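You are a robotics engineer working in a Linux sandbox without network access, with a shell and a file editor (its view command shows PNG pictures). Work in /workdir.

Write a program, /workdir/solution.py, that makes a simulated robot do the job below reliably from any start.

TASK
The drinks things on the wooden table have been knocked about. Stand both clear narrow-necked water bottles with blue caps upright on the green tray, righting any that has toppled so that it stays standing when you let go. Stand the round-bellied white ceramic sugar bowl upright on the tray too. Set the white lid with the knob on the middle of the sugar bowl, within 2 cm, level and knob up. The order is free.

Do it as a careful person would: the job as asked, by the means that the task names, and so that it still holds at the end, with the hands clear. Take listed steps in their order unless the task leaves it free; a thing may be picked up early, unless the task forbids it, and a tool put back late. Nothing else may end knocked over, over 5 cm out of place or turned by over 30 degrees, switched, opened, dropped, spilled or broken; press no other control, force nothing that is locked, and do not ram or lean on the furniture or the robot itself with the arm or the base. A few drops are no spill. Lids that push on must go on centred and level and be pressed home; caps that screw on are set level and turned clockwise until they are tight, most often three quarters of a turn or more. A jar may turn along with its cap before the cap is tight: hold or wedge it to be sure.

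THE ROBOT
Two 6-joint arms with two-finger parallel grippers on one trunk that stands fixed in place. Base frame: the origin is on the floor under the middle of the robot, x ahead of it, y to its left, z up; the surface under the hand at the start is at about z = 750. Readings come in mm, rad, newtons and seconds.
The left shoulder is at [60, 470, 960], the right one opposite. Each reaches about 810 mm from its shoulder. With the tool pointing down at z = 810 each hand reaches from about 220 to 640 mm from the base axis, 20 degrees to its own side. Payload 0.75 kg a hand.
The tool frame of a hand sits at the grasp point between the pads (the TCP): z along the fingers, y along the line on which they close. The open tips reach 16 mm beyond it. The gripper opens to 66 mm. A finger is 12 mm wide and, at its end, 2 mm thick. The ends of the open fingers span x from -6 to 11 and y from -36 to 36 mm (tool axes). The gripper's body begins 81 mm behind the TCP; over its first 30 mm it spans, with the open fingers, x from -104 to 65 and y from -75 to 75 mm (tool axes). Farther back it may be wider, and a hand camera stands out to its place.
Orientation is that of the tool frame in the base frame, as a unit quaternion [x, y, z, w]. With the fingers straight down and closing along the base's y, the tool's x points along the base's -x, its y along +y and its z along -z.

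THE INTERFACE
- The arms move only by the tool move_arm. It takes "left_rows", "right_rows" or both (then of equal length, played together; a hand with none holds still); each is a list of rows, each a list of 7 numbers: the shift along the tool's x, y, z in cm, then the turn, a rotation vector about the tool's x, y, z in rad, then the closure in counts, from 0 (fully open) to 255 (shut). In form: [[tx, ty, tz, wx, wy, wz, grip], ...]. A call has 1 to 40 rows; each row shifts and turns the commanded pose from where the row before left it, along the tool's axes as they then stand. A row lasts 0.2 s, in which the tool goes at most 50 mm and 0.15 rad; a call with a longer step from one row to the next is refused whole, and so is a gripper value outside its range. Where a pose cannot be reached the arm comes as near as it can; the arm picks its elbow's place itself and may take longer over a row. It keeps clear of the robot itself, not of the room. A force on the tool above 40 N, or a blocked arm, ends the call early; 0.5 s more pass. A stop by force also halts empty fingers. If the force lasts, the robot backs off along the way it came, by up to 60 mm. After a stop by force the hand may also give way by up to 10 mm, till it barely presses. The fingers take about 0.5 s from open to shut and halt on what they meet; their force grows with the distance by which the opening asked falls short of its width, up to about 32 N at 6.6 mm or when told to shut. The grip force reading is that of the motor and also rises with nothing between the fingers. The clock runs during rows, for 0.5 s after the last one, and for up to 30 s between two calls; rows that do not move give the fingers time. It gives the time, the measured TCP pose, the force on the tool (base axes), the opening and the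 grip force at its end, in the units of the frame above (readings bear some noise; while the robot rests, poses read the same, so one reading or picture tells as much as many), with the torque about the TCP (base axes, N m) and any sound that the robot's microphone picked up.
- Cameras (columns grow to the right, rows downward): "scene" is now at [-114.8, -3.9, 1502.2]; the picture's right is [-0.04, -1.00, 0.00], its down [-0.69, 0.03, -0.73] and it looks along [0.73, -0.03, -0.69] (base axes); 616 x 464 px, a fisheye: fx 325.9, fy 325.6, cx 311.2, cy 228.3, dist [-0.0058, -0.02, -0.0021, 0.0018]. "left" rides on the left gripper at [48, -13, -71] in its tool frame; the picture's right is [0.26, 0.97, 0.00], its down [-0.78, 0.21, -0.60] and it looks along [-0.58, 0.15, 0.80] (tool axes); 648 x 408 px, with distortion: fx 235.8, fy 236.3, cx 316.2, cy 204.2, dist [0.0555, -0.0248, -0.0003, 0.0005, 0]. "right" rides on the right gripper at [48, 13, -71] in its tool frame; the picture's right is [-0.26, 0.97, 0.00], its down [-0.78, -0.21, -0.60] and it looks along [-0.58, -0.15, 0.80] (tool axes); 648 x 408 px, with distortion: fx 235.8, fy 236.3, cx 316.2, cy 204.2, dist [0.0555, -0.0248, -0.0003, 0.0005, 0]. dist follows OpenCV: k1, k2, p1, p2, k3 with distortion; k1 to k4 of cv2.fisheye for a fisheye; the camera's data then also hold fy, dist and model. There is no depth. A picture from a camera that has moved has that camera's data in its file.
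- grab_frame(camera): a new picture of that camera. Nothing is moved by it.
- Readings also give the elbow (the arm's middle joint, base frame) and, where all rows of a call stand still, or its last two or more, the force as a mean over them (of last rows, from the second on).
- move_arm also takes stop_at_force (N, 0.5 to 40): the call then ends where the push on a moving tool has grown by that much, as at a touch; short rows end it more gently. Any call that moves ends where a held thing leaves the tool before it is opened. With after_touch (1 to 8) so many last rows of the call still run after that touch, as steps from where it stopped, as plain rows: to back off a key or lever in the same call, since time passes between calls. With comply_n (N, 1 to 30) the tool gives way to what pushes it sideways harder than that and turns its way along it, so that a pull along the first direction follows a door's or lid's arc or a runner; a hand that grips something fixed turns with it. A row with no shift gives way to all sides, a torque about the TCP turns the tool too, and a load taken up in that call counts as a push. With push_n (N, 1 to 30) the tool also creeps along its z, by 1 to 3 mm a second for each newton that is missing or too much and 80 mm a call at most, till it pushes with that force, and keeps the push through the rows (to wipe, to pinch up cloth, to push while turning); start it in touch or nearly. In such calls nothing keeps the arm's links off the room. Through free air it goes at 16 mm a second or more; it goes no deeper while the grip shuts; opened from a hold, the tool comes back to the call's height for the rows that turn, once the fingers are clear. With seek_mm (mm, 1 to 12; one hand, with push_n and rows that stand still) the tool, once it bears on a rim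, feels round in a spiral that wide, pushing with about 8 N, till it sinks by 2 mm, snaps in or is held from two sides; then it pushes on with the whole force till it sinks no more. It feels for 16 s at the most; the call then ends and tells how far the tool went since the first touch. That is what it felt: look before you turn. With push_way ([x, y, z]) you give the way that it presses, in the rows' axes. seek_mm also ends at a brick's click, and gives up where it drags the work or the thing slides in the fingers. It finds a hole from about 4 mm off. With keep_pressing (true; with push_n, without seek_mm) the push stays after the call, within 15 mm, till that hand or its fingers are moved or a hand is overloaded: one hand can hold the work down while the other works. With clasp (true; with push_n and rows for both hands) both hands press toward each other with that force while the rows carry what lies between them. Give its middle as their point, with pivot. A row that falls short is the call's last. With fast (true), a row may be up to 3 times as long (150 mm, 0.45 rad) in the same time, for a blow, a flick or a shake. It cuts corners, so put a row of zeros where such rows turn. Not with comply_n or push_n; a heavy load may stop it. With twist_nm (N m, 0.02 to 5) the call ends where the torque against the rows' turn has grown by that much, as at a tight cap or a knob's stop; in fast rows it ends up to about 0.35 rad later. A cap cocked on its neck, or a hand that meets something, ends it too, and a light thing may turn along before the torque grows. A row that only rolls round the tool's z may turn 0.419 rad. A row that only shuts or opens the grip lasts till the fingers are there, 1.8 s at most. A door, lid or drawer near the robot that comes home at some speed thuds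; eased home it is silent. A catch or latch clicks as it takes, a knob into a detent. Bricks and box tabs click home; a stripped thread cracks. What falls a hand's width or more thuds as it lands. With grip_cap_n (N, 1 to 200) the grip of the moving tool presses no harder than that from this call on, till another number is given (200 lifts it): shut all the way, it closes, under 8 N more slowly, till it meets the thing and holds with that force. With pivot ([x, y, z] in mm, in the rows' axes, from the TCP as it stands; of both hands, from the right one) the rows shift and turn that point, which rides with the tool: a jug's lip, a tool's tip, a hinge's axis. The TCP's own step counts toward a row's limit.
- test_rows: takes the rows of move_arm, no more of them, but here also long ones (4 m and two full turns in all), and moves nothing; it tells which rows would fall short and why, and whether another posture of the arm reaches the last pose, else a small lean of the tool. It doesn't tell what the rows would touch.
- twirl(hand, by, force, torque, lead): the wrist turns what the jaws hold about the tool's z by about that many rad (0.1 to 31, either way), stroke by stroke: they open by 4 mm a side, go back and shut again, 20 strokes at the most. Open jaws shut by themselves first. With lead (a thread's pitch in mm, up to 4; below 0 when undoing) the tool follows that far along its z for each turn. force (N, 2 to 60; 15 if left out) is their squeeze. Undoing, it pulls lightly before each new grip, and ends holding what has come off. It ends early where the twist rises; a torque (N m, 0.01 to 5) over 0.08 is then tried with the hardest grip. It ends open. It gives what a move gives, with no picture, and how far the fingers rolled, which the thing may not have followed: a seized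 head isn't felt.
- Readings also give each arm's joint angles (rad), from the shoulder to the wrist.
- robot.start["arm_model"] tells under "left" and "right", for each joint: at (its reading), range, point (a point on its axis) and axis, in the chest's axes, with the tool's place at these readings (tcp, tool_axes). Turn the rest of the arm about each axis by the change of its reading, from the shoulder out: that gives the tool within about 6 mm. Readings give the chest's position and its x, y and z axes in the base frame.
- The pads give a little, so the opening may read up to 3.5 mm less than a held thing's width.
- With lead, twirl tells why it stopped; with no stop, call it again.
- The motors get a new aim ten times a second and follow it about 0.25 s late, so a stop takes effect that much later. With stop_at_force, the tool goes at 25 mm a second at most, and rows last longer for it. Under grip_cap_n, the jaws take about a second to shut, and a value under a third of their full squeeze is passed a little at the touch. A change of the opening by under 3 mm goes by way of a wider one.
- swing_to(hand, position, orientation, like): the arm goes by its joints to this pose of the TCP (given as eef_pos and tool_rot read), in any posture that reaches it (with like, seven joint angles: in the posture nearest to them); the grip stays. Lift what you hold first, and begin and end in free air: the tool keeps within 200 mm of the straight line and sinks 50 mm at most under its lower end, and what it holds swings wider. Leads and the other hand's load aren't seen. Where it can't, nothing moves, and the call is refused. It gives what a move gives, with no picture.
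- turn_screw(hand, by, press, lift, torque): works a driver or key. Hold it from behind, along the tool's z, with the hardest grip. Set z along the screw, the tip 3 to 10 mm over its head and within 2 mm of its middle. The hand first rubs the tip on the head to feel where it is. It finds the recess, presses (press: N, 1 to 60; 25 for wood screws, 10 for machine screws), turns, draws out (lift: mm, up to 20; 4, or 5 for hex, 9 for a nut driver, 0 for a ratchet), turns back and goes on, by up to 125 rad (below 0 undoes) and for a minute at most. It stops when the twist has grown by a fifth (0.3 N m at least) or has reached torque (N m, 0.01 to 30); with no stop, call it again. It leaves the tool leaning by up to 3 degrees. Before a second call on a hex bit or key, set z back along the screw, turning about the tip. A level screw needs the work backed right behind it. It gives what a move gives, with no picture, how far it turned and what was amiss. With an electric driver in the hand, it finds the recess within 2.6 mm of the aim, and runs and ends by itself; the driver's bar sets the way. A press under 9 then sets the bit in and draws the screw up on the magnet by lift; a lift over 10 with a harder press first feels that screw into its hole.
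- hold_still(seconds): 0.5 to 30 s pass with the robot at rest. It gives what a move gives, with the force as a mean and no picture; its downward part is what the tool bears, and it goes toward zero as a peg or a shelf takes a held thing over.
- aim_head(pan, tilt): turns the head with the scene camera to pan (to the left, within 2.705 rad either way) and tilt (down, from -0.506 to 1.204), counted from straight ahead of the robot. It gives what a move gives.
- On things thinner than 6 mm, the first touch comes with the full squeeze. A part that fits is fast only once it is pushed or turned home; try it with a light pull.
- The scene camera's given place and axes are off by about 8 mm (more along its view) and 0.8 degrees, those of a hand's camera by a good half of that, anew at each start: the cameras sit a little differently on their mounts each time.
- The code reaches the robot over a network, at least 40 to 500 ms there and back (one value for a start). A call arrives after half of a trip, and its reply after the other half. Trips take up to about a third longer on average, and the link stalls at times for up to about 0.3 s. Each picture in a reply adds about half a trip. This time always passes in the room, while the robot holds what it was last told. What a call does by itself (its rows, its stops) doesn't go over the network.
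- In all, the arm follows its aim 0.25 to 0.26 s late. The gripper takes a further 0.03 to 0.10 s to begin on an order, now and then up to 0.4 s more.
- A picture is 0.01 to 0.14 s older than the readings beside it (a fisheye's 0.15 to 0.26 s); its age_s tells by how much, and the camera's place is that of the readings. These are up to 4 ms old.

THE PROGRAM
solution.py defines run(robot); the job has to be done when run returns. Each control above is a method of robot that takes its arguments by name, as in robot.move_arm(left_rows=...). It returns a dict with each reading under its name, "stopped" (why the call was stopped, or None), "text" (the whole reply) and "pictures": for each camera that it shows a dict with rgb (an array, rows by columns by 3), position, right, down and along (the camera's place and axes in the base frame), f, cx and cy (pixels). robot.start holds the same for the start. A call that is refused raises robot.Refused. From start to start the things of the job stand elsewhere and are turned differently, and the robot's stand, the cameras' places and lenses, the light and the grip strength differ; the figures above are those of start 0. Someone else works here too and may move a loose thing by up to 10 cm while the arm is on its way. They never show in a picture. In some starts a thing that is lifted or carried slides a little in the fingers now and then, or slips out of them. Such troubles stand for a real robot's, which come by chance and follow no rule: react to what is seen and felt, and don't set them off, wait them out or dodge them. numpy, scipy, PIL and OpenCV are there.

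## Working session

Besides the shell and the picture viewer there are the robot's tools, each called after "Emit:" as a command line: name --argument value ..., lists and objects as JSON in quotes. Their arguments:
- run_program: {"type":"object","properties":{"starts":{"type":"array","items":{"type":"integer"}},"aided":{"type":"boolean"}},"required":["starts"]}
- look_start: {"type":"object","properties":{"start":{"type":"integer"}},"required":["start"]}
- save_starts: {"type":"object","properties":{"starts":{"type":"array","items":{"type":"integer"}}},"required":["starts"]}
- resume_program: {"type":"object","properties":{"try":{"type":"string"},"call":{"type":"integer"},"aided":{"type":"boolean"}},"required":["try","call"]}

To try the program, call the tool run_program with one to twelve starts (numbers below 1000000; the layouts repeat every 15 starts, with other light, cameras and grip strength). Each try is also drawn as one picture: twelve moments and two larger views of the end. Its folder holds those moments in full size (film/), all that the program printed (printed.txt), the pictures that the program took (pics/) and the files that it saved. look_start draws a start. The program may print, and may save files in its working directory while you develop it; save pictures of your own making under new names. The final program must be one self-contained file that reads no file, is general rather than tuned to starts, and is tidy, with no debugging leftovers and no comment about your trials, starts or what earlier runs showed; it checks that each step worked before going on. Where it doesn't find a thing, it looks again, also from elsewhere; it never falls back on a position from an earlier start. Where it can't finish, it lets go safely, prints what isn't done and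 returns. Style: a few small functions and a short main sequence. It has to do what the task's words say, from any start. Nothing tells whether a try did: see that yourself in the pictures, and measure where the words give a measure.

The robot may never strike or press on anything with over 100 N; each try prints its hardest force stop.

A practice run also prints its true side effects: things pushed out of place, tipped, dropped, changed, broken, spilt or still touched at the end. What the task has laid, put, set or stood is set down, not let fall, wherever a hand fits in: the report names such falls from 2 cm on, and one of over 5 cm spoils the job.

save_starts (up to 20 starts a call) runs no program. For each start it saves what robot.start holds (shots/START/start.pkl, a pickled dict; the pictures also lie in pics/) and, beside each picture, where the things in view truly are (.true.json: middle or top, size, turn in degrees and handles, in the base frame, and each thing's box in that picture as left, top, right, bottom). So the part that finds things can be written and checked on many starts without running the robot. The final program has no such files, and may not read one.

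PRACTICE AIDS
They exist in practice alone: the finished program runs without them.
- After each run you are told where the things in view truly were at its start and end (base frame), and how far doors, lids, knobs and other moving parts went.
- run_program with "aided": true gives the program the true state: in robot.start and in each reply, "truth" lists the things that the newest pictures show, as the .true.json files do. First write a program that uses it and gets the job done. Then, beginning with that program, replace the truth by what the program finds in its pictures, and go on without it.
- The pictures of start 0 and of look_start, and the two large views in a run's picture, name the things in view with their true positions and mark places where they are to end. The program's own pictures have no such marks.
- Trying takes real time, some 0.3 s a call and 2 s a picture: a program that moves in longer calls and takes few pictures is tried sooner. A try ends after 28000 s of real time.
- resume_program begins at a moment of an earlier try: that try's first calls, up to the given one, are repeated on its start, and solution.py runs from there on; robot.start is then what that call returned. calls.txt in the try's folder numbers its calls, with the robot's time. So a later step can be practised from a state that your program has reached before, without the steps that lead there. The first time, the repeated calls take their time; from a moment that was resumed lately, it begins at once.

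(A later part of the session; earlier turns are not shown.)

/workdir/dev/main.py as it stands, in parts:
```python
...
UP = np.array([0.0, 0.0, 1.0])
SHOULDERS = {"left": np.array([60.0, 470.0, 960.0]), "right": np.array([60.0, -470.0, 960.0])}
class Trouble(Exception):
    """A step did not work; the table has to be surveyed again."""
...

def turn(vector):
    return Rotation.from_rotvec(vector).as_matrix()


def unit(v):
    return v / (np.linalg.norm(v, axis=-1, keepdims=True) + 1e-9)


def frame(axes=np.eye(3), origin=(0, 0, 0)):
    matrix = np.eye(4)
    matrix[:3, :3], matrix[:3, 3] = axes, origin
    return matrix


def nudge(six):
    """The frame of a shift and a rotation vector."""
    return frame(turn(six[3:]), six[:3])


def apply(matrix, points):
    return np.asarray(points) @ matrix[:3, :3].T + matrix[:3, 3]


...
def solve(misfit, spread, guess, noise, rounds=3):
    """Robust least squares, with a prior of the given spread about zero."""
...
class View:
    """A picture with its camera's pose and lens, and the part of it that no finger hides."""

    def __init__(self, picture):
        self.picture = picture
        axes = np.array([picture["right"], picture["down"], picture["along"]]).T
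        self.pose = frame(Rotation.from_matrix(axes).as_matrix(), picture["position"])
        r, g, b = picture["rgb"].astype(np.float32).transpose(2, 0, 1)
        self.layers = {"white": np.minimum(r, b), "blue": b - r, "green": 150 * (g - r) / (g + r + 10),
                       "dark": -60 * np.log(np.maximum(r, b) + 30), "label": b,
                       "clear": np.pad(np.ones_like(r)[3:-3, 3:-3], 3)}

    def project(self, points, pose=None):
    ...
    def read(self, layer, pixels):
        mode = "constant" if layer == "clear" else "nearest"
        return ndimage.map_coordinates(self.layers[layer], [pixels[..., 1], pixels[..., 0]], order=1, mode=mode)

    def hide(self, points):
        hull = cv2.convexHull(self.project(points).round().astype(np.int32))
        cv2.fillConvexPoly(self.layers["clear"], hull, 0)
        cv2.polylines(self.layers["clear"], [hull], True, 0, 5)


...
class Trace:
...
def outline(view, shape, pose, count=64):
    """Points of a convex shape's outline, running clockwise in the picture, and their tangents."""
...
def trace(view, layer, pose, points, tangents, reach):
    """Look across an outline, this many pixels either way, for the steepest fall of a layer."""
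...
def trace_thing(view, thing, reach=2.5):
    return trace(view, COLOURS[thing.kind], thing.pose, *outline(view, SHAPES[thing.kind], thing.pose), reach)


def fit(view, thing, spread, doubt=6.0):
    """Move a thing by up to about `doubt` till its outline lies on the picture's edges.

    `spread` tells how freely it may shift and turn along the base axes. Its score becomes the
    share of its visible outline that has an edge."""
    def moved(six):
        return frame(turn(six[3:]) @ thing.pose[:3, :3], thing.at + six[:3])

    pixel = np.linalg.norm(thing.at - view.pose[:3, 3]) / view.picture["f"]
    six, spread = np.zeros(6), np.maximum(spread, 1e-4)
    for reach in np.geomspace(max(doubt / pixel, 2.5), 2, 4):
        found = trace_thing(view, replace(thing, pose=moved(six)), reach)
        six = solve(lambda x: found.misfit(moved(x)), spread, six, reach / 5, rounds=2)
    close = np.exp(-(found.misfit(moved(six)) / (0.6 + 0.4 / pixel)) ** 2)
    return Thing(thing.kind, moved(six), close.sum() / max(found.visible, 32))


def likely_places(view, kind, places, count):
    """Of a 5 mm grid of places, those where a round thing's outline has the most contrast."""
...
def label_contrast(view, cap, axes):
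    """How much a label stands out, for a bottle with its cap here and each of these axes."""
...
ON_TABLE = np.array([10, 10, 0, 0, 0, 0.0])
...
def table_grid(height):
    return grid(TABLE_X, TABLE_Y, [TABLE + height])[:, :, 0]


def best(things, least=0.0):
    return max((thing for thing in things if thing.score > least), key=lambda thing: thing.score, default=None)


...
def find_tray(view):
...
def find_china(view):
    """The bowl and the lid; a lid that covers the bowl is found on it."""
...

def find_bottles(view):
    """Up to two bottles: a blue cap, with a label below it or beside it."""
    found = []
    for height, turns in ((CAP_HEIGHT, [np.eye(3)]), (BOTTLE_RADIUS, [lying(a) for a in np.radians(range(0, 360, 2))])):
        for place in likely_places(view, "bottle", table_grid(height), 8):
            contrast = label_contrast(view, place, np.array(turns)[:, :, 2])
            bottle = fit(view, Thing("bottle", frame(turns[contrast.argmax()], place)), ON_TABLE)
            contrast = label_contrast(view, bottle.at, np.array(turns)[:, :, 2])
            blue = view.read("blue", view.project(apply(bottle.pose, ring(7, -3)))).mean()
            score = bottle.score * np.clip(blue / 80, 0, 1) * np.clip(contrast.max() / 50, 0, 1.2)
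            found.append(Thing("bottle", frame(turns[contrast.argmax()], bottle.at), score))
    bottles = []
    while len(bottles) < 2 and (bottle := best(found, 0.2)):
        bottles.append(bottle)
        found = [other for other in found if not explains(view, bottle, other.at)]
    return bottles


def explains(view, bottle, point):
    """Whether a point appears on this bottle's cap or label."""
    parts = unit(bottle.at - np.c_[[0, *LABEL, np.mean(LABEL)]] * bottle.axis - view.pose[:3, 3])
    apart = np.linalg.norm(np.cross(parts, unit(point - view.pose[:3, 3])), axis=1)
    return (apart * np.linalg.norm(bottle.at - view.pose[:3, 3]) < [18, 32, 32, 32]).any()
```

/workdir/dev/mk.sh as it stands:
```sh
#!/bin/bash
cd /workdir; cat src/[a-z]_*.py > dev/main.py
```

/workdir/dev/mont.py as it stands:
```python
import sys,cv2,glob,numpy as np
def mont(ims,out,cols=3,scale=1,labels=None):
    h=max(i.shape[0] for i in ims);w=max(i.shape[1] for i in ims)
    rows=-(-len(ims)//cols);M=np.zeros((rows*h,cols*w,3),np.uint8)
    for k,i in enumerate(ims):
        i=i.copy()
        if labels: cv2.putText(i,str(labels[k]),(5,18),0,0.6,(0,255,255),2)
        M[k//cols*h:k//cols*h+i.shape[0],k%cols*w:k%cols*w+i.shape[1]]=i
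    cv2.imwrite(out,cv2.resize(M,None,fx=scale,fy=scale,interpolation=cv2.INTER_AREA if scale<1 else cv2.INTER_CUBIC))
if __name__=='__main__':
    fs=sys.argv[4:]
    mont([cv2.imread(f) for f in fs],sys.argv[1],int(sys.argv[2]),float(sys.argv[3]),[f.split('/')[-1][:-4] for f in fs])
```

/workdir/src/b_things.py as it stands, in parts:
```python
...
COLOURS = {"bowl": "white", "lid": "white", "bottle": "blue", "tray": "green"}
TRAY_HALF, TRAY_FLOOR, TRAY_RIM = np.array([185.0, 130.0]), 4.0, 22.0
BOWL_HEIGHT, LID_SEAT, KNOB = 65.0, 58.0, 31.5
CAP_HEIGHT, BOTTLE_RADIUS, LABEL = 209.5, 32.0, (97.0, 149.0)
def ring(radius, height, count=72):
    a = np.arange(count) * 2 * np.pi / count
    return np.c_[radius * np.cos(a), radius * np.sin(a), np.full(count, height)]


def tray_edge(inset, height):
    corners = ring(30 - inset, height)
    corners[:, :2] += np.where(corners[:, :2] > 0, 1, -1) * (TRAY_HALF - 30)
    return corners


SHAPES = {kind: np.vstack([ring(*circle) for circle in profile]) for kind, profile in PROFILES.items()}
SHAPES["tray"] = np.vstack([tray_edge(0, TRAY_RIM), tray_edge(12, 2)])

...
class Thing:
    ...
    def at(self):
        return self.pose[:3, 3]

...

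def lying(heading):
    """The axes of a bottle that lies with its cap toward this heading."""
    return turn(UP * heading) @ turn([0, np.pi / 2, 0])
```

```bash
cd /workdir && python - <<'E'
import re
s=open('src/b_things.py').read()
s=s.replace('TRAY_HALF, TRAY_FLOOR, TRAY_RIM = np.array([185.0, 130.0]), 4.0, 22.0','TRAY_HALF, TRAY_FLOOR, TRAY_RIM = np.array([215.0, 160.0]), 4.0, 22.0')
s=s.replace('corners = ring(30 - inset, height)','corners = ring(53 - inset, height)').replace('(TRAY_HALF - 30)','(TRAY_HALF - 53)')
s=s.replace('tray_edge(0, TRAY_RIM), tray_edge(12, 2)','tray_edge(0, TRAY_RIM - 3), tray_edge(17, 2)')
open('src/b_things.py','w').write(s)
E
dev/mk.sh; cat > dev/t_bot.py <<'E'
import sys,pickle,glob,time; sys.path.insert(0,'dev')
from main import *
from mont import mont
np.set_printoptions(precision=0,suppress=True,linewidth=200)
ims=[]
for f in sorted(glob.glob('runs/005*/log.pkl')):
    log=pickle.load(open(f,'rb'))
    r=[r for r in log[1:] if 'scene' in r['pictures']][0];view=View(r['pictures']['scene'])
    t=find_tray(view)
    print(f[5:-8],t.at,round(t.score,2),[x['centre'] for x in r['truth'] if x['name']=='lid'])
    for height, turns in ((CAP_HEIGHT, [np.eye(3)]), (BOTTLE_RADIUS, [lying(a) for a in np.radians(range(0, 360, 2))])):
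        for place in likely_places(view, "bottle", table_grid(height), 8):
            contrast = label_contrast(view, place, np.array(turns)[:, :, 2])
            bottle = fit(view, Thing("bottle", frame(turns[contrast.argmax()], place)), ON_TABLE)
            contrast = label_contrast(view, bottle.at, np.array(turns)[:, :, 2])
            px=view.project(apply(bottle.pose, ring(7, -3)))
            blue = view.read("blue", px).mean()
            if blue>40 and bottle.score>.25: print('   ',bottle.at,'fit %.2f blue %.0f white %.0f con %.0f'%(bottle.score,blue,view.read('white',px).mean(),contrast.max()),contrast.argmax()*2)
    ims.append(cv2.resize(r['pictures']['scene']['rgb'][170:310,240:480,::-1],None,fx=2.5,fy=2.5,interpolation=cv2.INTER_CUBIC))
mont(ims,'v/a.png',3,1)
E
python dev/t_bot.py
```

```text
005_start1 [571. 236. 750.] 0.85 [[281.0, -176.0, 960.0]]
    [ 273. -173.  959.] fit 0.73 blue 123 white 32 con 57 0
    [229. -27. 959.] fit 0.34 blue 63 white 170 con -0 0
    [ 353. -252.  960.] fit 0.38 blue 73 white 151 con -32 0
    [ 293. -219.  960.] fit 0.31 blue 71 white 142 con 4 0
    [ 505. -111.  959.] fit 0.39 blue 70 white 127 con 8 0
    [401. -74. 960.] fit 0.30 blue 73 white 129 con -0 0
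    [ 310. -116.  960.] fit 0.32 blue 74 white 135 con -10 0
    [229. -15. 959.] fit 0.35 blue 65 white 179 con -0 0
    [ 336. -148.  782.] fit 0.66 blue 70 white 52 con 118 272
    [ 408. -231.  782.] fit 0.41 blue 131 white 31 con 53 138
    [309. -12. 782.] fit 0.43 blue 99 white 24 con 62 260
    [354. -15. 782.] fit 0.39 blue 67 white 180 con 86 282
    [ 431. -303.  782.] fit 0.32 blue 71 white 144 con 58 264
    [ 509. -341.  782.] fit 0.31 blue 72 white 154 con 60 322
    [573. -91. 782.] fit 0.28 blue 72 white 123 con 39 154
005_start10 [681. 148. 750.] 0.67 [[318.0, -188.0, 960.0]]
    [ 334. -193.  959.] fit 0.62 blue 89 white 26 con 40 0
    [ 314. -227.  960.] fit 0.33 blue 45 white 132 con 1 0
    [ 331. -123.  960.] fit 0.32 blue 49 white 125 con -15 0
    [426. -81. 959.] fit 0.31 blue 49 white 124 con -0 0
    [ 377. -261.  960.] fit 0.38 blue 45 white 137 con -9 0
    [ 531. -116.  959.] fit 0.38 blue 47 white 118 con 3 0
    [ 366. -157.  782.] fit 0.66 blue 47 white 42 con 102 272
    [338. -22. 782.] fit 0.71 blue 86 white 20 con 55 264
    [ 494. -266.  782.] fit 0.45 blue 99 white 24 con 45 286
    [ 458. -312.  782.] fit 0.32 blue 44 white 136 con 51 264
    [ 607. -100.  782.] fit 0.27 blue 48 white 122 con 34 154
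005_start11 [700. 224. 750.] 0.57 [[366.0, -139.0, 960.0]]
    [ 366. -136.  959.] fit 0.78 blue 116 white 35 con 63 0
    [291. -15. 959.] fit 0.32 blue 58 white 155 con -1 0
    [266. -21. 960.] fit 0.41 blue 53 white 125 con 2 0
    [440. -73. 960.] fit 0.33 blue 55 white 147 con 1 0
    [ 337. -221.  960.] fit 0.33 blue 47 white 154 con 1 0
    [ 544. -108.  960.] fit 0.38 blue 50 white 146 con -12 0
    [428. -15. 782.] fit 0.50 blue 71 white 135 con 88 294
    [ 529. -188.  782.] fit 0.32 blue 119 white 35 con 61 218
    [385. -19. 782.] fit 0.48 blue 87 white 45 con 92 276
    [621. -89. 782.] fit 0.28 blue 56 white 141 con 39 154
    [ 481. -297.  782.] fit 0.33 blue 45 white 160 con 28 166
    [ 759. -132.  782.] fit 0.38 blue 54 white 138 con 38 108
    [ 510. -141.  782.] fit 0.45 blue 56 white 140 con 52 84
    [ 568. -342.  782.] fit 0.35 blue 47 white 158 con 52 326
005_start12 [648. 209. 750.] 0.43 [[305.0, -133.0, 960.0]]
    [ 294. -123.  959.] fit 0.50 blue 100 white 29 con 38 0
    [ 290. -214.  960.] fit 0.35 blue 45 white 143 con 0 0
    [395. -74. 960.] fit 0.31 blue 48 white 136 con -3 0
    [ 495. -110.  959.] fit 0.35 blue 44 white 133 con -8 0
    [ 348. -246.  959.] fit 0.39 blue 46 white 148 con -22 0
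    [213. -17. 959.] fit 0.35 blue 52 white 102 con 0 0
    [ 438. -170.  782.] fit 0.53 blue 110 white 27 con 65 200
    [317. -14. 782.] fit 0.77 blue 86 white 24 con 49 264
    [ 421. -288.  782.] fit 0.29 blue 45 white 144 con 35 256
    [ 501. -333.  782.] fit 0.32 blue 46 white 150 con 62 326
    [568. -92. 782.] fit 0.28 blue 48 white 136 con 44 152
    [ 695. -134.  782.] fit 0.35 blue 46 white 119 con 43 106
005_start3 [670. 159. 750.] 0.69 [[241.0, -334.0, 960.0]]
    [ 231. -334.  959.] fit 0.97 blue 97 white 29 con 23 0
    [ 291. -258.  960.] fit 0.33 blue 41 white 134 con 0 0
    [ 401. -117.  960.] fit 0.31 blue 43 white 124 con -1 0
    [ 504. -154.  959.] fit 0.35 blue 42 white 125 con 1 0
    [ 309. -157.  960.] fit 0.32 blue 44 white 130 con -6 0
    [ 351. -291.  959.] fit 0.40 blue 41 white 141 con -20 0
    [ 334. -205.  782.] fit 0.68 blue 66 white 42 con 104 270
    [ 355. -453.  782.] fit 0.34 blue 107 white 26 con 28 316
    [311. -72. 782.] fit 0.66 blue 78 white 26 con 66 262
    [ 425. -353.  782.] fit 0.32 blue 41 white 135 con 58 262
    [ 708. -192.  782.] fit 0.34 blue 43 white 120 con 40 104
    [ 579. -150.  782.] fit 0.29 blue 43 white 126 con 39 152
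005_start4 [570. 293. 750.] 0.74 [[235.0, -287.0, 960.0]]
    [ 234. -265.  959.] fit 0.90 blue 106 white 32 con 30 0
    [ 358. -198.  960.] fit 0.38 blue 50 white 145 con -28 0
    [ 298. -166.  960.] fit 0.32 blue 47 white 138 con -1 0
    [402. -22. 960.] fit 0.31 blue 47 white 133 con -17 0
    [311. -64. 960.] fit 0.32 blue 47 white 135 con 2 0
    [340. -80. 782.] fit 0.88 blue 81 white 50 con 108 270
    [ 359. -360.  782.] fit 0.37 blue 114 white 30 con 25 322
    [317.  56. 782.] fit 0.49 blue 94 white 27 con 47 262
    [ 515. -268.  782.] fit 0.31 blue 50 white 146 con 57 324
    [ 437. -233.  782.] fit 0.31 blue 48 white 142 con 60 266
    [358.  57. 782.] fit 0.37 blue 42 white 188 con 59 284
    [ 594. -311.  782.] fit 0.34 blue 48 white 141 con 43 326
005_start6 [630. 129. 750.] 0.42 [[230.0, -199.0, 960.0]]
    [ 215. -195.  959.] fit 0.92 blue 107 white 36 con 40 0
    [ 344. -251.  960.] fit 0.40 blue 40 white 165 con -12 0
    [ 326. -150.  782.] fit 0.71 blue 70 white 54 con 107 270
    [ 337. -261.  782.] fit 0.46 blue 113 white 35 con 62 222
    [303. -17. 782.] fit 0.56 blue 99 white 28 con 57 262
    [ 496. -338.  782.] fit 0.33 blue 40 white 167 con 64 324
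005_start9 [670. 233. 750.] 0.66 []
    [268. -33. 959.] fit 0.94 blue 98 white 30 con 50 0
    [ 295. -177.  960.] fit 0.34 blue 44 white 125 con -1 0
    [400. -31. 960.] fit 0.34 blue 44 white 119 con 11 0
    [ 355. -209.  960.] fit 0.35 blue 45 white 131 con -25 0
    [307. -73. 960.] fit 0.28 blue 43 white 121 con -1 0
    [502. -67. 959.] fit 0.36 blue 41 white 115 con -19 0
    [401. -45. 782.] fit 0.39 blue 101 white 27 con 70 174
    [336. -91. 782.] fit 0.65 blue 73 white 42 con 80 270
    [312.  47. 782.] fit 0.42 blue 70 white 20 con 39 262
    [ 509. -283.  782.] fit 0.32 blue 45 white 132 con 52 324
    [ 433. -246.  782.] fit 0.32 blue 44 white 128 con 53 264
    [576. -35. 782.] fit 0.28 blue 43 white 120 con 36 152
```

View /workdir/v/a.png

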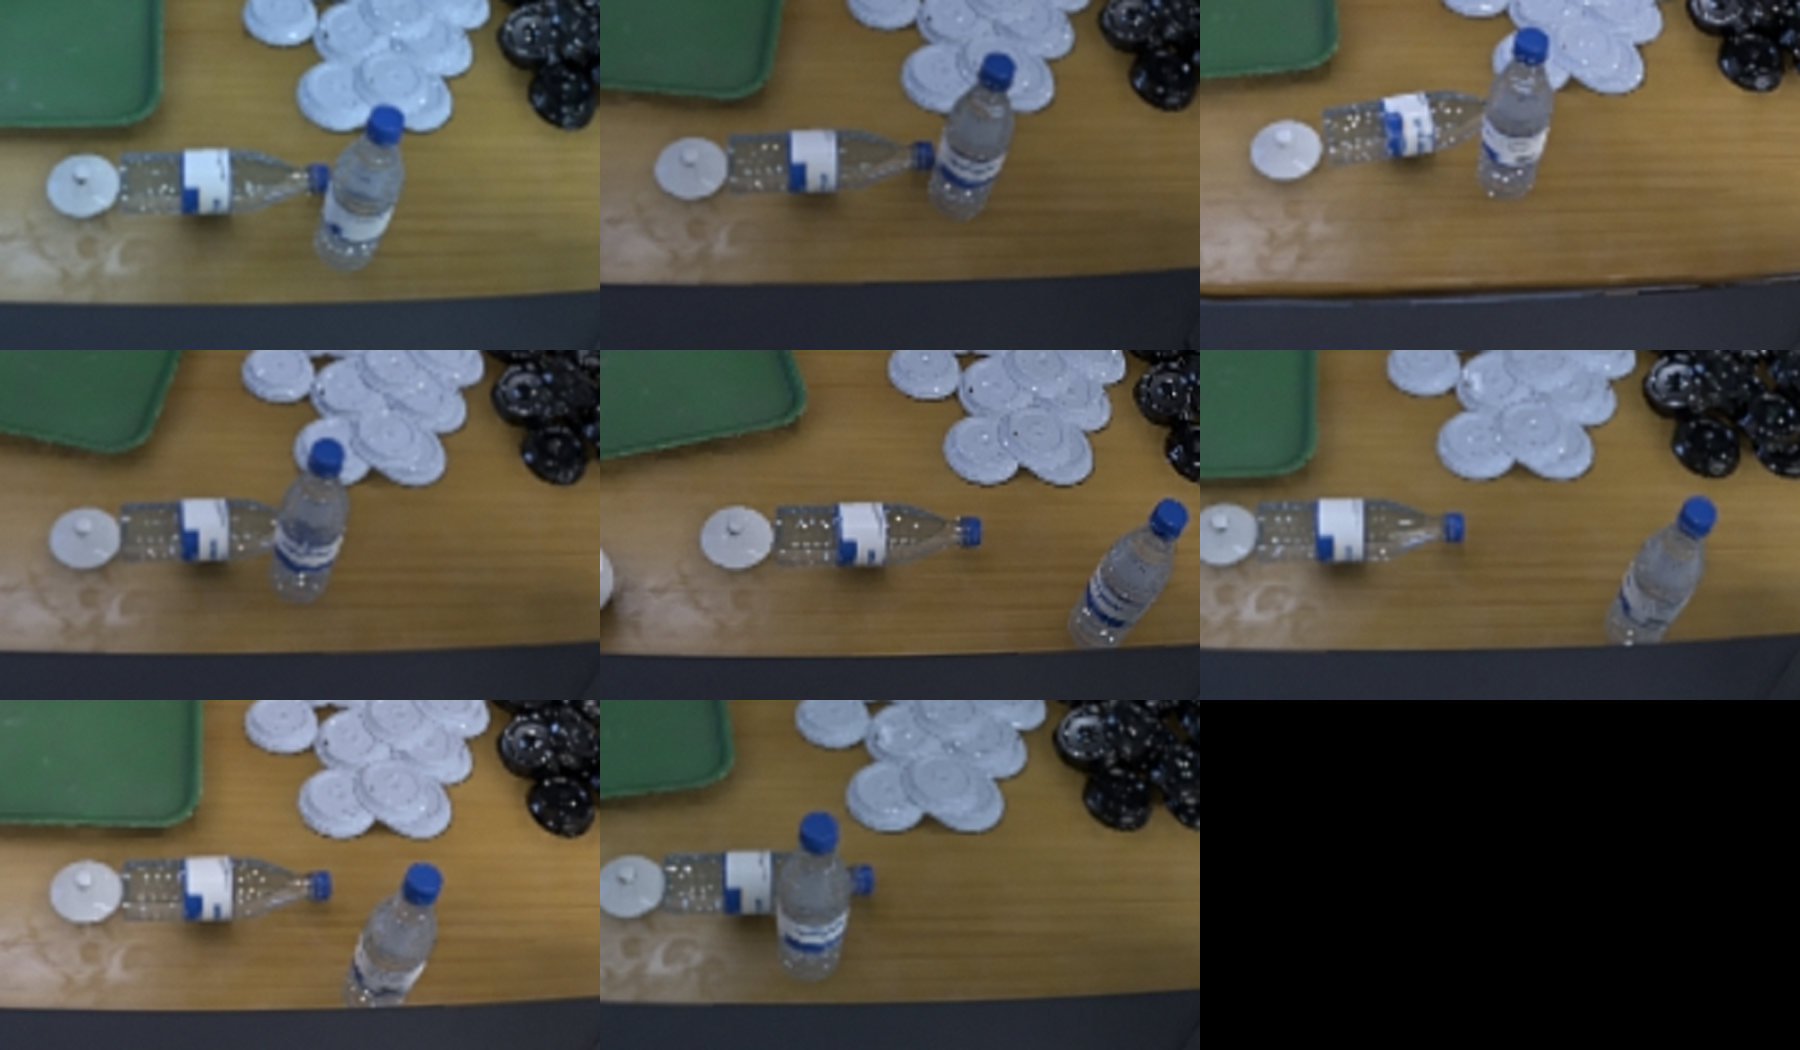

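```bash
cd /workdir && python - <<'E'
s=open('src/a_head.py').read()
a=s.index('def turn(vector)');b=s.index('def nudge')
s=s[:a]+'''def turn(vector):
    vector = np.asarray(vector, float)
    return Rotation.from_rotvec(vector.reshape(-1, 3)).as_matrix().reshape(*vector.shape, 3)


def unit(v):
    return v / (np.linalg.norm(v, axis=-1, keepdims=True) + 1e-9)


def frame(axes=np.eye(3), origin=(0, 0, 0)):
    matrix = np.tile(np.eye(4), (*axes.shape[:-2], 1, 1))
    matrix[..., :3, :3], matrix[..., :3, 3] = axes, origin
    return matrix


'''+s[b:]
s=s.replace('''    return np.asarray(points) @ matrix[:3, :3].T + matrix[:3, 3]
''','''    return points @ np.swapaxes(matrix[..., :3, :3], -1, -2) + matrix[..., None, :3, 3]
''')
open('src/a_head.py','w').write(s)

s=open('src/c_vision.py').read()
s=s.replace('"blue": b - r,','"blue": b - 1.4 * r,')
s=s.replace('''    def __init__(self, picture):
        self.picture = picture
        axes = np.array([picture["right"], picture["down"], picture["along"]]).T
        self.pose = frame(Rotation.from_matrix(axes).as_matrix(), picture["position"])
''','''    def __init__(self, picture):
        axes = np.array([picture["right"], picture["down"], picture["along"]]).T
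        self.picture, self.pose = picture, frame(Rotation.from_matrix(axes).as_matrix(), picture["position"])
''')
open('src/c_vision.py','w').write(s)

s=open('src/d_find.py').read()
a=s.index('def find_bottles');b=s.index('def explains')
s=s[:a]+'''def rate_bottle(view, place, turns):
    """The bottle with its cap near this place and the best of these turns, with a score."""
    bottle = Thing("bottle", frame(turns[0], place))
    for _ in range(2):
        contrast = label_contrast(view, bottle.at, turns[:, :, 2])
        bottle = fit(view, Thing("bottle", frame(turns[contrast.argmax()], bottle.at)), ON_TABLE)
    blue = np.median(view.read("blue", view.project(apply(bottle.pose, ring(8, -3)))))
    beside = np.percentile(view.read("white", view.project(bottle.at + ring(25, 0))), 85)
    rating = contrast.max() / 25 if bottle.upright else min(contrast.max() / 80, (80 / beside) ** 2)
    return replace(bottle, score=bottle.score * np.clip(blue / 40, 0, 1) * np.clip(rating, 0, 1))


def find_bottles(view):
    """Up to two bottles: a blue cap, with a label below it or beside it."""
    headings = np.array([lying(heading) for heading in np.radians(range(0, 360, 2))])
    found = [rate_bottle(view, place, turns) for height, turns in ((CAP_HEIGHT, np.eye(3)[None]), (BOTTLE_RADIUS, headings))
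             for place in likely_places(view, "bottle", table_grid(height), 8)]
    bottles = []
    while len(bottles) < 2 and (bottle := best(found, 0.3)):
        bottles.append(bottle)
        found = [other for other in found if not explains(view, bottle, other.at)]
    return bottles


'''+s[b:]
open('src/d_find.py','w').write(s)
E
dev/mk.sh; cat > dev/t_bot.py <<'E'
import sys,pickle,glob,time; sys.path.insert(0,'dev')
from main import *
np.set_printoptions(precision=0,suppress=True,linewidth=200)
H=np.array([lying(a) for a in np.radians(range(0,360,2))])
for f in sorted(glob.glob('runs/00[45]*/log.pkl')):
    log=pickle.load(open(f,'rb'))
    r=[r for r in log[1:] if 'scene' in r['pictures']][0];view=View(r['pictures']['scene'])
    F=[rate_bottle(view,p,t) for h,t in ((CAP_HEIGHT,np.eye(3)[None]),(BOTTLE_RADIUS,H)) for p in likely_places(view,'bottle',table_grid(h),8)]
    print(f[5:-8],*[f"{b.at}{b.score:.2f}" for b in sorted(F,key=lambda b:-b.score) if b.score>.1])
E
python dev/t_bot.py
```

```text
004_start0 [ 320. -266.  959.]0.87 [ 352. -157.  782.]0.86 [ 470. -354.  782.]0.23
004_start15 [ 300. -252.  959.]0.93 [ 327. -142.  782.]0.74 [ 443. -335.  782.]0.24
004_start30 [ 314. -271.  960.]0.95 [ 339. -159.  782.]0.76 [ 464. -362.  782.]0.20 [312. -24. 782.]0.15
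005_start1 [ 274. -173.  959.]0.93 [ 335. -148.  782.]0.44 [ 408. -231.  782.]0.12
005_start10 [ 334. -194.  959.]0.92 [ 365. -157.  782.]0.42 [338. -22. 782.]0.21 [ 492. -266.  782.]0.12
005_start11 [ 365. -136.  960.]0.93 [ 529. -188.  782.]0.11
005_start12 [ 295. -125.  959.]0.72 [317. -14. 782.]0.17 [ 436. -168.  782.]0.12
005_start3 [ 231. -334.  959.]0.91 [ 334. -204.  782.]0.73 [ 354. -439.  782.]0.19 [310. -72. 782.]0.14 [ 727. -321.  959.]0.12
005_start4 [ 234. -264.  959.]0.94 [340. -80. 782.]0.93
005_start6 [ 215. -195.  959.]0.95 [ 326. -150.  782.]0.74 [ 337. -261.  782.]0.33
005_start9 [268. -33. 959.]0.96 [336. -91. 782.]0.63 [401. -45. 782.]0.30 [312.  46. 782.]0.16
```

```bash
cd /workdir && cat > src/e_arm.py <<'E'
# ---------------------------------------------------------------- the arms

# A pose is (heading, reach, height, pitch, roll) about the shoulder; at pitch 0 the fingers point down.
JOINT_AXES = np.eye(3)[[2, 1, 1, 2, 1, 2]]
LINKS = np.array([[0, 0, 0], [60, 0, 300], [0, 0, 300], [0, 0, 0], [0, 0, 0], [0, 0, 200]])
JOINT_LIMITS = np.array([[-2.5, -1.7, 0.1, -1, -1.7, -2.95], [2.5, 1.15, 2.9, 1, 2.1, 2.95]])
FRICTION = np.radians([0.3, 0.6, 0.35, 0.0, 0.2, 0.2])
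PLAY = np.radians([0.3, 0.2, 0.2, 0.9, 0.4, 0.6])
OPEN, TRAVEL_HEIGHT = 66.2, 1100.0
PARKED = np.array([0, 240, 1130, 0.2, 0])
FINGER = np.array([[10, 0, 15.6], [-0.5, 0, 15.6], [10, 2.5, 15.6], [-0.5, 2.5, 15.6], [17.9, 0, -20], [-7.7, 0, -20],
                   [17.9, 12, -20], [-7.7, 12, -20], [27, 0, -55], [-15, 0, -55], [27, 30, -55], [-15, 30, -55]])
FINGER_EDGES = np.array([[[17.87, 44.65, -20], [10.02, 31.6, 15.64]], [[10.02, 33, 15.64], [-0.53, 33, 15.64]],
                         [[-0.53, 33, 15.64], [-7.74, 33, -20]]])


def chain(hand, angles):
    """The tool's frame at these joint angles."""
    tool = frame(origin=SHOULDERS[hand])
    for angle, axis, link in zip(np.moveaxis(angles, -1, 0), JOINT_AXES, LINKS):
        tool = tool @ frame(turn(angle[..., None] * axis)) @ frame(origin=link)
    return tool


def backed(pose, distance):
    """The pose drawn back along the fingers."""
    pose = np.array(pose, float)
    pose[..., 1] -= distance * np.sin(pose[..., 3])
    pose[..., 2] += distance * np.cos(pose[..., 3])
    return pose


def lifted(pose, height):
    return pose + np.multiply.outer(height, [0, 0, 1, 0, 0])


def stretch(pose):
    """The wrist's distance from the shoulder, and its angle from straight above it."""
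    wrist = backed(pose, 200)
    return np.hypot(wrist[..., 1], wrist[..., 2] - 960), np.arctan2(wrist[..., 1], wrist[..., 2] - 960)


def joints(pose):
    distance, lean = stretch(pose)
    distance, upper, bend = np.clip(distance, 50, 602), np.hypot(60, 300), np.arctan2(60, 300)
    shoulder = lean - np.arccos((distance ** 2 + 60 ** 2) / (2 * upper * distance)) - bend
    forearm = lean + np.arccos((distance ** 2 - 60 ** 2) / (600 * distance))
    return np.stack([pose[..., 0], shoulder, forearm - shoulder, 0 * lean, np.pi - pose[..., 3] - forearm, pose[..., 4]], -1)


def reachable(pose):
    angles, distance = joints(pose), stretch(pose)[0]
    return (distance > 150) & (distance < 586) & ((angles > JOINT_LIMITS[0]) & (angles < JOINT_LIMITS[1])).all(-1)


def pose_for(hand, point, places, pitch, roll):
    """The poses that bring a point, given in the tool's frame, to these places."""
    out, aside, up = turn([0, np.pi - pitch, 0]) @ turn(UP * roll) @ point
    x, y, _ = np.moveaxis(places - SHOULDERS[hand], -1, 0)
    ahead = np.sqrt(np.maximum(x * x + y * y - aside ** 2, 1))
    heading = np.arctan2(y, x) - np.arctan2(aside, ahead)
    return np.stack(np.broadcast_arrays(heading, ahead - out, places[..., 2] - up, pitch, roll), -1)


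def raised(pose):
    """The pose at travel height, with the fingers pitched up as far as the reach asks."""
    options = np.linspace(pose, [*pose[:3], max(pose[3], 1.6), pose[4]], 30)
    options[:, 2] = max(pose[2], TRAVEL_HEIGHT)
    return options[np.maximum(stretch(options)[0], 560).argmin()]


class Arm:
    """One arm, moved in true poses: it allows for its joints' offsets, sag and friction."""

    def __init__(self, robot, hand):
        self.robot, self.hand, self.grip = robot, hand, 0
        self.offsets, self.way, self.mount = np.zeros(6), np.zeros(6), None
        self.note(robot.start)
        self.restart()

    def note(self, reply):
        mirror = -1 if self.hand == "left" else 1
        self.angles = np.delete(reply[f"{self.hand}_joint angles"], 2) * [mirror, 1, 1, mirror, 1, mirror]
        self.opening = reply[f"{self.hand}_opening"]

    def restart(self):
        """Go on from where the arm stands."""
        angles, (x, y, z) = self.angles + self.offsets, self.tool[:3, 3] - SHOULDERS[self.hand]
        roll = angles[5] + angles[3] * np.cos(angles[4])
        self.pose = np.array([np.arctan2(y, x), np.hypot(x, y), z + 960, np.pi - angles[[1, 2, 4]].sum(), roll])
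        self.aim, self.sag = self.angles, -FRICTION * self.way

    @property
    def tool(self):
        return chain(self.hand, self.angles + self.offsets)

    @property
    def error(self):
        """From the pose that is asked for to where the tool has got to."""
        return self.tool[:3, 3] - chain(self.hand, joints(self.pose))[:3, 3]

    def play(self, rows):
        for first in range(0, len(rows), 40):
            reply = self.robot.move_arm(**{f"{self.hand}_rows": rows[first:first + 40]})
            self.note(reply)
            if reply["stopped"] or any("out of reach" in key for key in reply):
                self.restart()
                raise Trouble(f"the {self.hand} arm stopped short: {reply['stopped'] or 'out of reach'}")

    def follow(self, path, learn=True):
        """Pass through these poses, a row to each; what is missing at the end is put down to sag."""
        rows, before = [], self.angles
        for goal in joints(path) - self.offsets:
            self.way = np.where(abs(goal - before) > 0.001, np.sign(goal - before), self.way)
            before, aim = goal, goal + self.sag + FRICTION * self.way
            count = int(abs(aim - self.aim) @ [20, 20, 14, 8, 8, 8]) + 1
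            tools = chain(self.hand, np.linspace(self.aim, aim, count + 1))
            for step in np.linalg.inv(tools[:-1]) @ tools[1:]:
                rows.append([*step[:3, 3] / 10, *Rotation.from_matrix(step[:3, :3]).as_rotvec(), self.grip])
            self.aim = aim
        self.pose = path[-1]
        self.play(rows + [[0] * 6 + [self.grip]])
        if learn:
            self.sag = self.sag + np.clip(before - self.angles, -0.04, 0.04) * [1, 1, 1, 0, 1, 1]

    def move(self, pose, speed=40.0):
        """Go to a pose at about this many mm a row."""
        way = np.linalg.norm((pose - self.pose) * [self.pose[1], 1, 1, 300, 300])
        self.follow(np.linspace(self.pose, pose, int(way / speed) + 2)[1:])

    def settle(self, within=1.5):
        for _ in range(5):
            if np.linalg.norm(self.error) > within:
                self.move(self.pose)

    def travel(self, pose):
        """Go to a pose over the top of everything."""
        for stop in (raised(self.pose), raised(pose), pose):
            if not np.allclose(stop, self.pose):
                self.move(stop)

    def set_fingers(self, opening, rows=1):
        grips = np.linspace(self.grip, 255 * (1 - opening / OPEN), rows + 1)[1:].round().astype(int).tolist()
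        self.grip = grips[-1]
        self.play([[0] * 6 + [grip] for grip in grips])

    def look(self):
        view = View(self.robot.grab_frame(camera=self.hand)["pictures"][self.hand])
        if self.mount is None:
            self.mount = find_mount(view, np.linalg.inv(chain(self.hand, self.angles)) @ view.pose)
        view.pose = self.tool @ self.mount
        for side in (-1, 1):
            view.hide(apply(self.tool, (FINGER + [0, self.opening / 2, 0]) * [1, side, 1]))
        return view


E
cat > src/f_calibrate.py <<'E'
# ---------------------------------------------------------------- calibration

CALIBRATION_POSES = {
    "left": [(-0.69, 298, 1050, 0, 0), (-1.0, 405, 1040, 0.1, 0), (-0.66, 342, 1090, 1.3, 2.9)],
    "right": [(0.85, 305, 1090, 0, 0), (1.09, 474, 1050, 0.1, 0), (0.76, 304, 1090, 1.3, -2.9)],
}


def find_mount(view, given):
    """The hand camera's true frame on the tool, from the edges of the open fingers."""
    edges = np.vstack([FINGER_EDGES, FINGER_EDGES[:, ::-1] * [1, -1, 1]])
    share = np.linspace(0.1, 0.9, 10)[:, None, None]
    points = (edges[:, 0] + share * (edges[:, 1] - edges[:, 0])).reshape(-1, 3)
    tangents = np.tile(unit(edges[:, 1] - edges[:, 0]), (len(share), 1))
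    six = np.zeros(6)
    for reach in (25, 20, 12, 8, 5, 3):
        view.pose = given @ nudge(six)
        found = trace(view, "dark", np.eye(4), points, tangents, reach)
        six = solve(lambda x: found.misfit(np.eye(4), given @ nudge(x)), np.repeat([3, 0.005], 3), six, reach / 8)
    return given @ nudge(six)


def adjust(overview, things, shots):
    """The scene camera's error and each arm's joint offsets that make all pictures agree.

    Each shot is an arm, its joint angles and its view; its joints have some play of their own."""
    spreads = [np.repeat([10, 0.014], 3), *[np.radians([1.5, 1.5, 1.5, 3, 3, 3])] * 2, *[PLAY] * len(shots),
               *[[20, 20, 0.001, 1e-4, 1e-4, 0.04]] * len(things)]

    def unpack(x):
        camera, left, right, *rest = x.reshape(-1, 6)
        offsets = {"left": left, "right": right}
        cameras = [chain(arm.hand, angles + offsets[arm.hand] + play) @ arm.mount for (arm, angles, _), play in zip(shots, rest)]
        return [given @ nudge(camera)] + cameras, [shifted(thing, six) for thing, six in zip(things, rest[len(shots):])]

    def misfit(x):
        cameras, placed = unpack(x)
        return np.concatenate([found.misfit(thing.pose, camera) for camera, row in zip(cameras, traces) for thing, found in zip(placed, row)])

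    views, given, x = [overview] + [view for _, _, view in shots], overview.pose, np.zeros(6 * len(spreads))
    for reach in (40, 30, 20, 12, 8, 5, 3, 2.5):
        cameras, placed = unpack(x)
        for view, camera in zip(views, cameras):
            view.pose = camera
        traces = [[trace_thing(view, thing, min(reach, 4) if view is overview else reach) for thing in placed] for view in views]
        x = solve(misfit, np.ravel(spreads), x, reach / 6, rounds=1)
    return x.reshape(-1, 6), placed, [[np.mean(abs(f.misfit(t.pose))<1)*len(f.points)/max(f.visible,1) if f.visible>10 else np.nan for t,f in zip(placed,row)] for row in traces]


E
python - <<'E'
s=open('/workdir/src/c_vision.py').read()
s=s.replace('''    def moved(six):
        return frame(turn(six[3:]) @ thing.pose[:3, :3], thing.at + six[:3])

''','')
s=s.replace('replace(thing, pose=moved(six))','shifted(thing, six)').replace('found.misfit(moved(x))','found.misfit(shifted(thing, x).pose)')
s=s.replace('''    close = np.exp(-(found.misfit(moved(six)) / (0.6 + 0.4 / pixel)) ** 2)
    return Thing(thing.kind, moved(six), close.sum() / max(found.visible, 32))''','''    thing = shifted(thing, six)
    close = np.exp(-(found.misfit(thing.pose) / (0.6 + 0.4 / pixel)) ** 2)
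    return replace(thing, score=close.sum() / max(found.visible, 32))''')
open('/workdir/src/c_vision.py','w').write(s)
s=open('/workdir/src/b_things.py').read()
s=s.replace('''def lying(''','''def shifted(thing, six):
    """The thing after a shift and a turn about its origin, both along the base axes."""
    return replace(thing, pose=frame(turn(six[3:]) @ thing.pose[:3, :3], thing.at + six[:3]))


def lying(''')
open('/workdir/src/b_things.py','w').write(s)
E
dev/mk.sh; cat > dev/t_cal.py <<'E'
import sys,pickle,glob,time,warnings; sys.path.insert(0,'dev'); warnings.simplefilter('ignore')
from main import *
from mont import mont
np.set_printoptions(precision=1,suppress=True,linewidth=200)
class Fake:
    def grab_frame(s,camera): return s.next
ims=[]
use=[int(c) for c in sys.argv[1]]
for f in sorted(glob.glob('runs/005*/log.pkl')):
    log=pickle.load(open(f,'rb'));rb=Fake();rb.start=log[0]
    arms={h:Arm(rb,h) for h in SHOULDERS};shots=[];t0=time.time()
    for r in log[1:]:
        if 'left_eef_pos' in r:
            for a in arms.values(): a.note(r)
        for h in r['pictures']:
            if h=='scene': ov=View(r['pictures'][h]);truth=r['truth']
            else: rb.next=r;shots.append((arms[h],arms[h].angles,arms[h].look()))
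    shots=[s for i,s in enumerate(shots) if i%4 in use]
    things=[find_tray(ov),*find_china(ov),*find_bottles(ov)]
    x,placed,q=adjust(ov,things,shots)
    T=np.array([t.get('centre',t.get('top')) for t in truth if t['name'] in('canteen tray','sugar bowl','sugar bowl lid','lid')])
    print(f[5:-8],np.degrees(x[1]),np.degrees(x[2]),'err',*[ (t.at[:2]-T[np.linalg.norm(T[:,:2]-t.at[:2],axis=1).argmin(),:2]).round() for t in placed[:4]],'q',np.nanmean(q,1)*10,round(time.time()-t0))
    if f.endswith('start9/log.pkl') or f.endswith('start6/log.pkl'):
        for a,_,v in shots:
            im=v.picture['rgb'][...,::-1].copy();im[v.layers['clear']==0]//=2;im[...,2][v.layers['clear']==0]+=60
            for t in placed:
                for p in v.project(apply(t.pose,outline(v,SHAPES[t.kind],t.pose)[0])): cv2.circle(im,tuple(p.round().astype(int)),1,(0,0,255),-1)
            ims.append(im)
mont(ims,'v/a.png',4,.7)
E
python dev/t_cal.py 0123
```

```text
005_start1 [-1.6  0.1  1.5  3.5 -2.4 -1.7] [-0.7  1.  -1.6  3.2  2.   1.1] err [-6.  2.] [-3.  5.] [-5.  4.] [-6.  3.] q [10.   9.7  9.9  7.3  9.1  2.6  6.5  8.8  8. ] 3
005_start10 [-1.2  0.7 -0.3  2.  -2.6  0.6] [-0.2  1.2 -1.2 -1.8  2.   0.1] err [ 7. -5.] [10.  1.] [7. 0.] [ 3. -0.] q [9.9 8.2 7.1 8.3 9.  7.6 8.3 9.4 7.1] 3
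005_start11 [ 1.2  0.2  1.3 -2.1 -1.4 -0.9] [ 0.1  1.8 -0.7  0.2 -1.1 -0.8] err [-5. 10.] [-6.  4.] [-1.  7.] [3. 9.] q [10.  10.   9.   8.2  8.6  7.4  9.1  6.3  6.3] 3
005_start12 [ 1.3 -1.8  1.4 -3.2  2.2  0.1] [-0.8 -1.7  1.3  1.1  2.5 -4.3] err [-11.  -5.] [-7. -6.] [-9. -4.] [-9. -3.] q [10.   7.1  8.3  9.5  8.7  7.8  5.9  7.2  5.9] 3
005_start3 [ 0.2  1.1 -0.6 -2.3 -1.   1. ] [-1.8  1.1  0.5  1.5 -0.6 -2.2] err [  5. -12.] [ 7. -5.] [ 4. -6.] [-2. -5.] q [9.8 8.6 9.4 9.9 7.5 8.5 9.1 8.5 8.9] 3
005_start4 [ 1.9 -1.   1.9 -1.5  0.7  3.7] [ 0.9  1.2 -1.7  1.1  0.   2.8] err [-7. 16.] [-7. 10.] [-3. 12.] [ 5. 17.] q [9.6 9.9 9.1 8.1 9.1 6.3 8.3 6.7 8.2] 3
005_start6 [ 0.8 -2.   3.2 -0.5 -2.1 -3.6] [ 0.4  1.  -2.3  1.3  2.5 -0.6] err [-3. 12.] [-3. 11.] [-2. 12.] [ 1. 12.] q [9.5 5.6 9.1 8.6 9.2 6.9 8.7 9.2 8.6] 3
005_start9 [ 0.9 -1.4  0.7 -1.  -0.6 -1.7] [ 0.3  0.7 -1.3 -2.   0.2  1.8] err [3. 5.] [ 3. -0.] [6. 2.] [ -71. -188.] q [9.4 9.9 8.8 9.1 9.9 9.2 9.  7.2 7.4] 3
```

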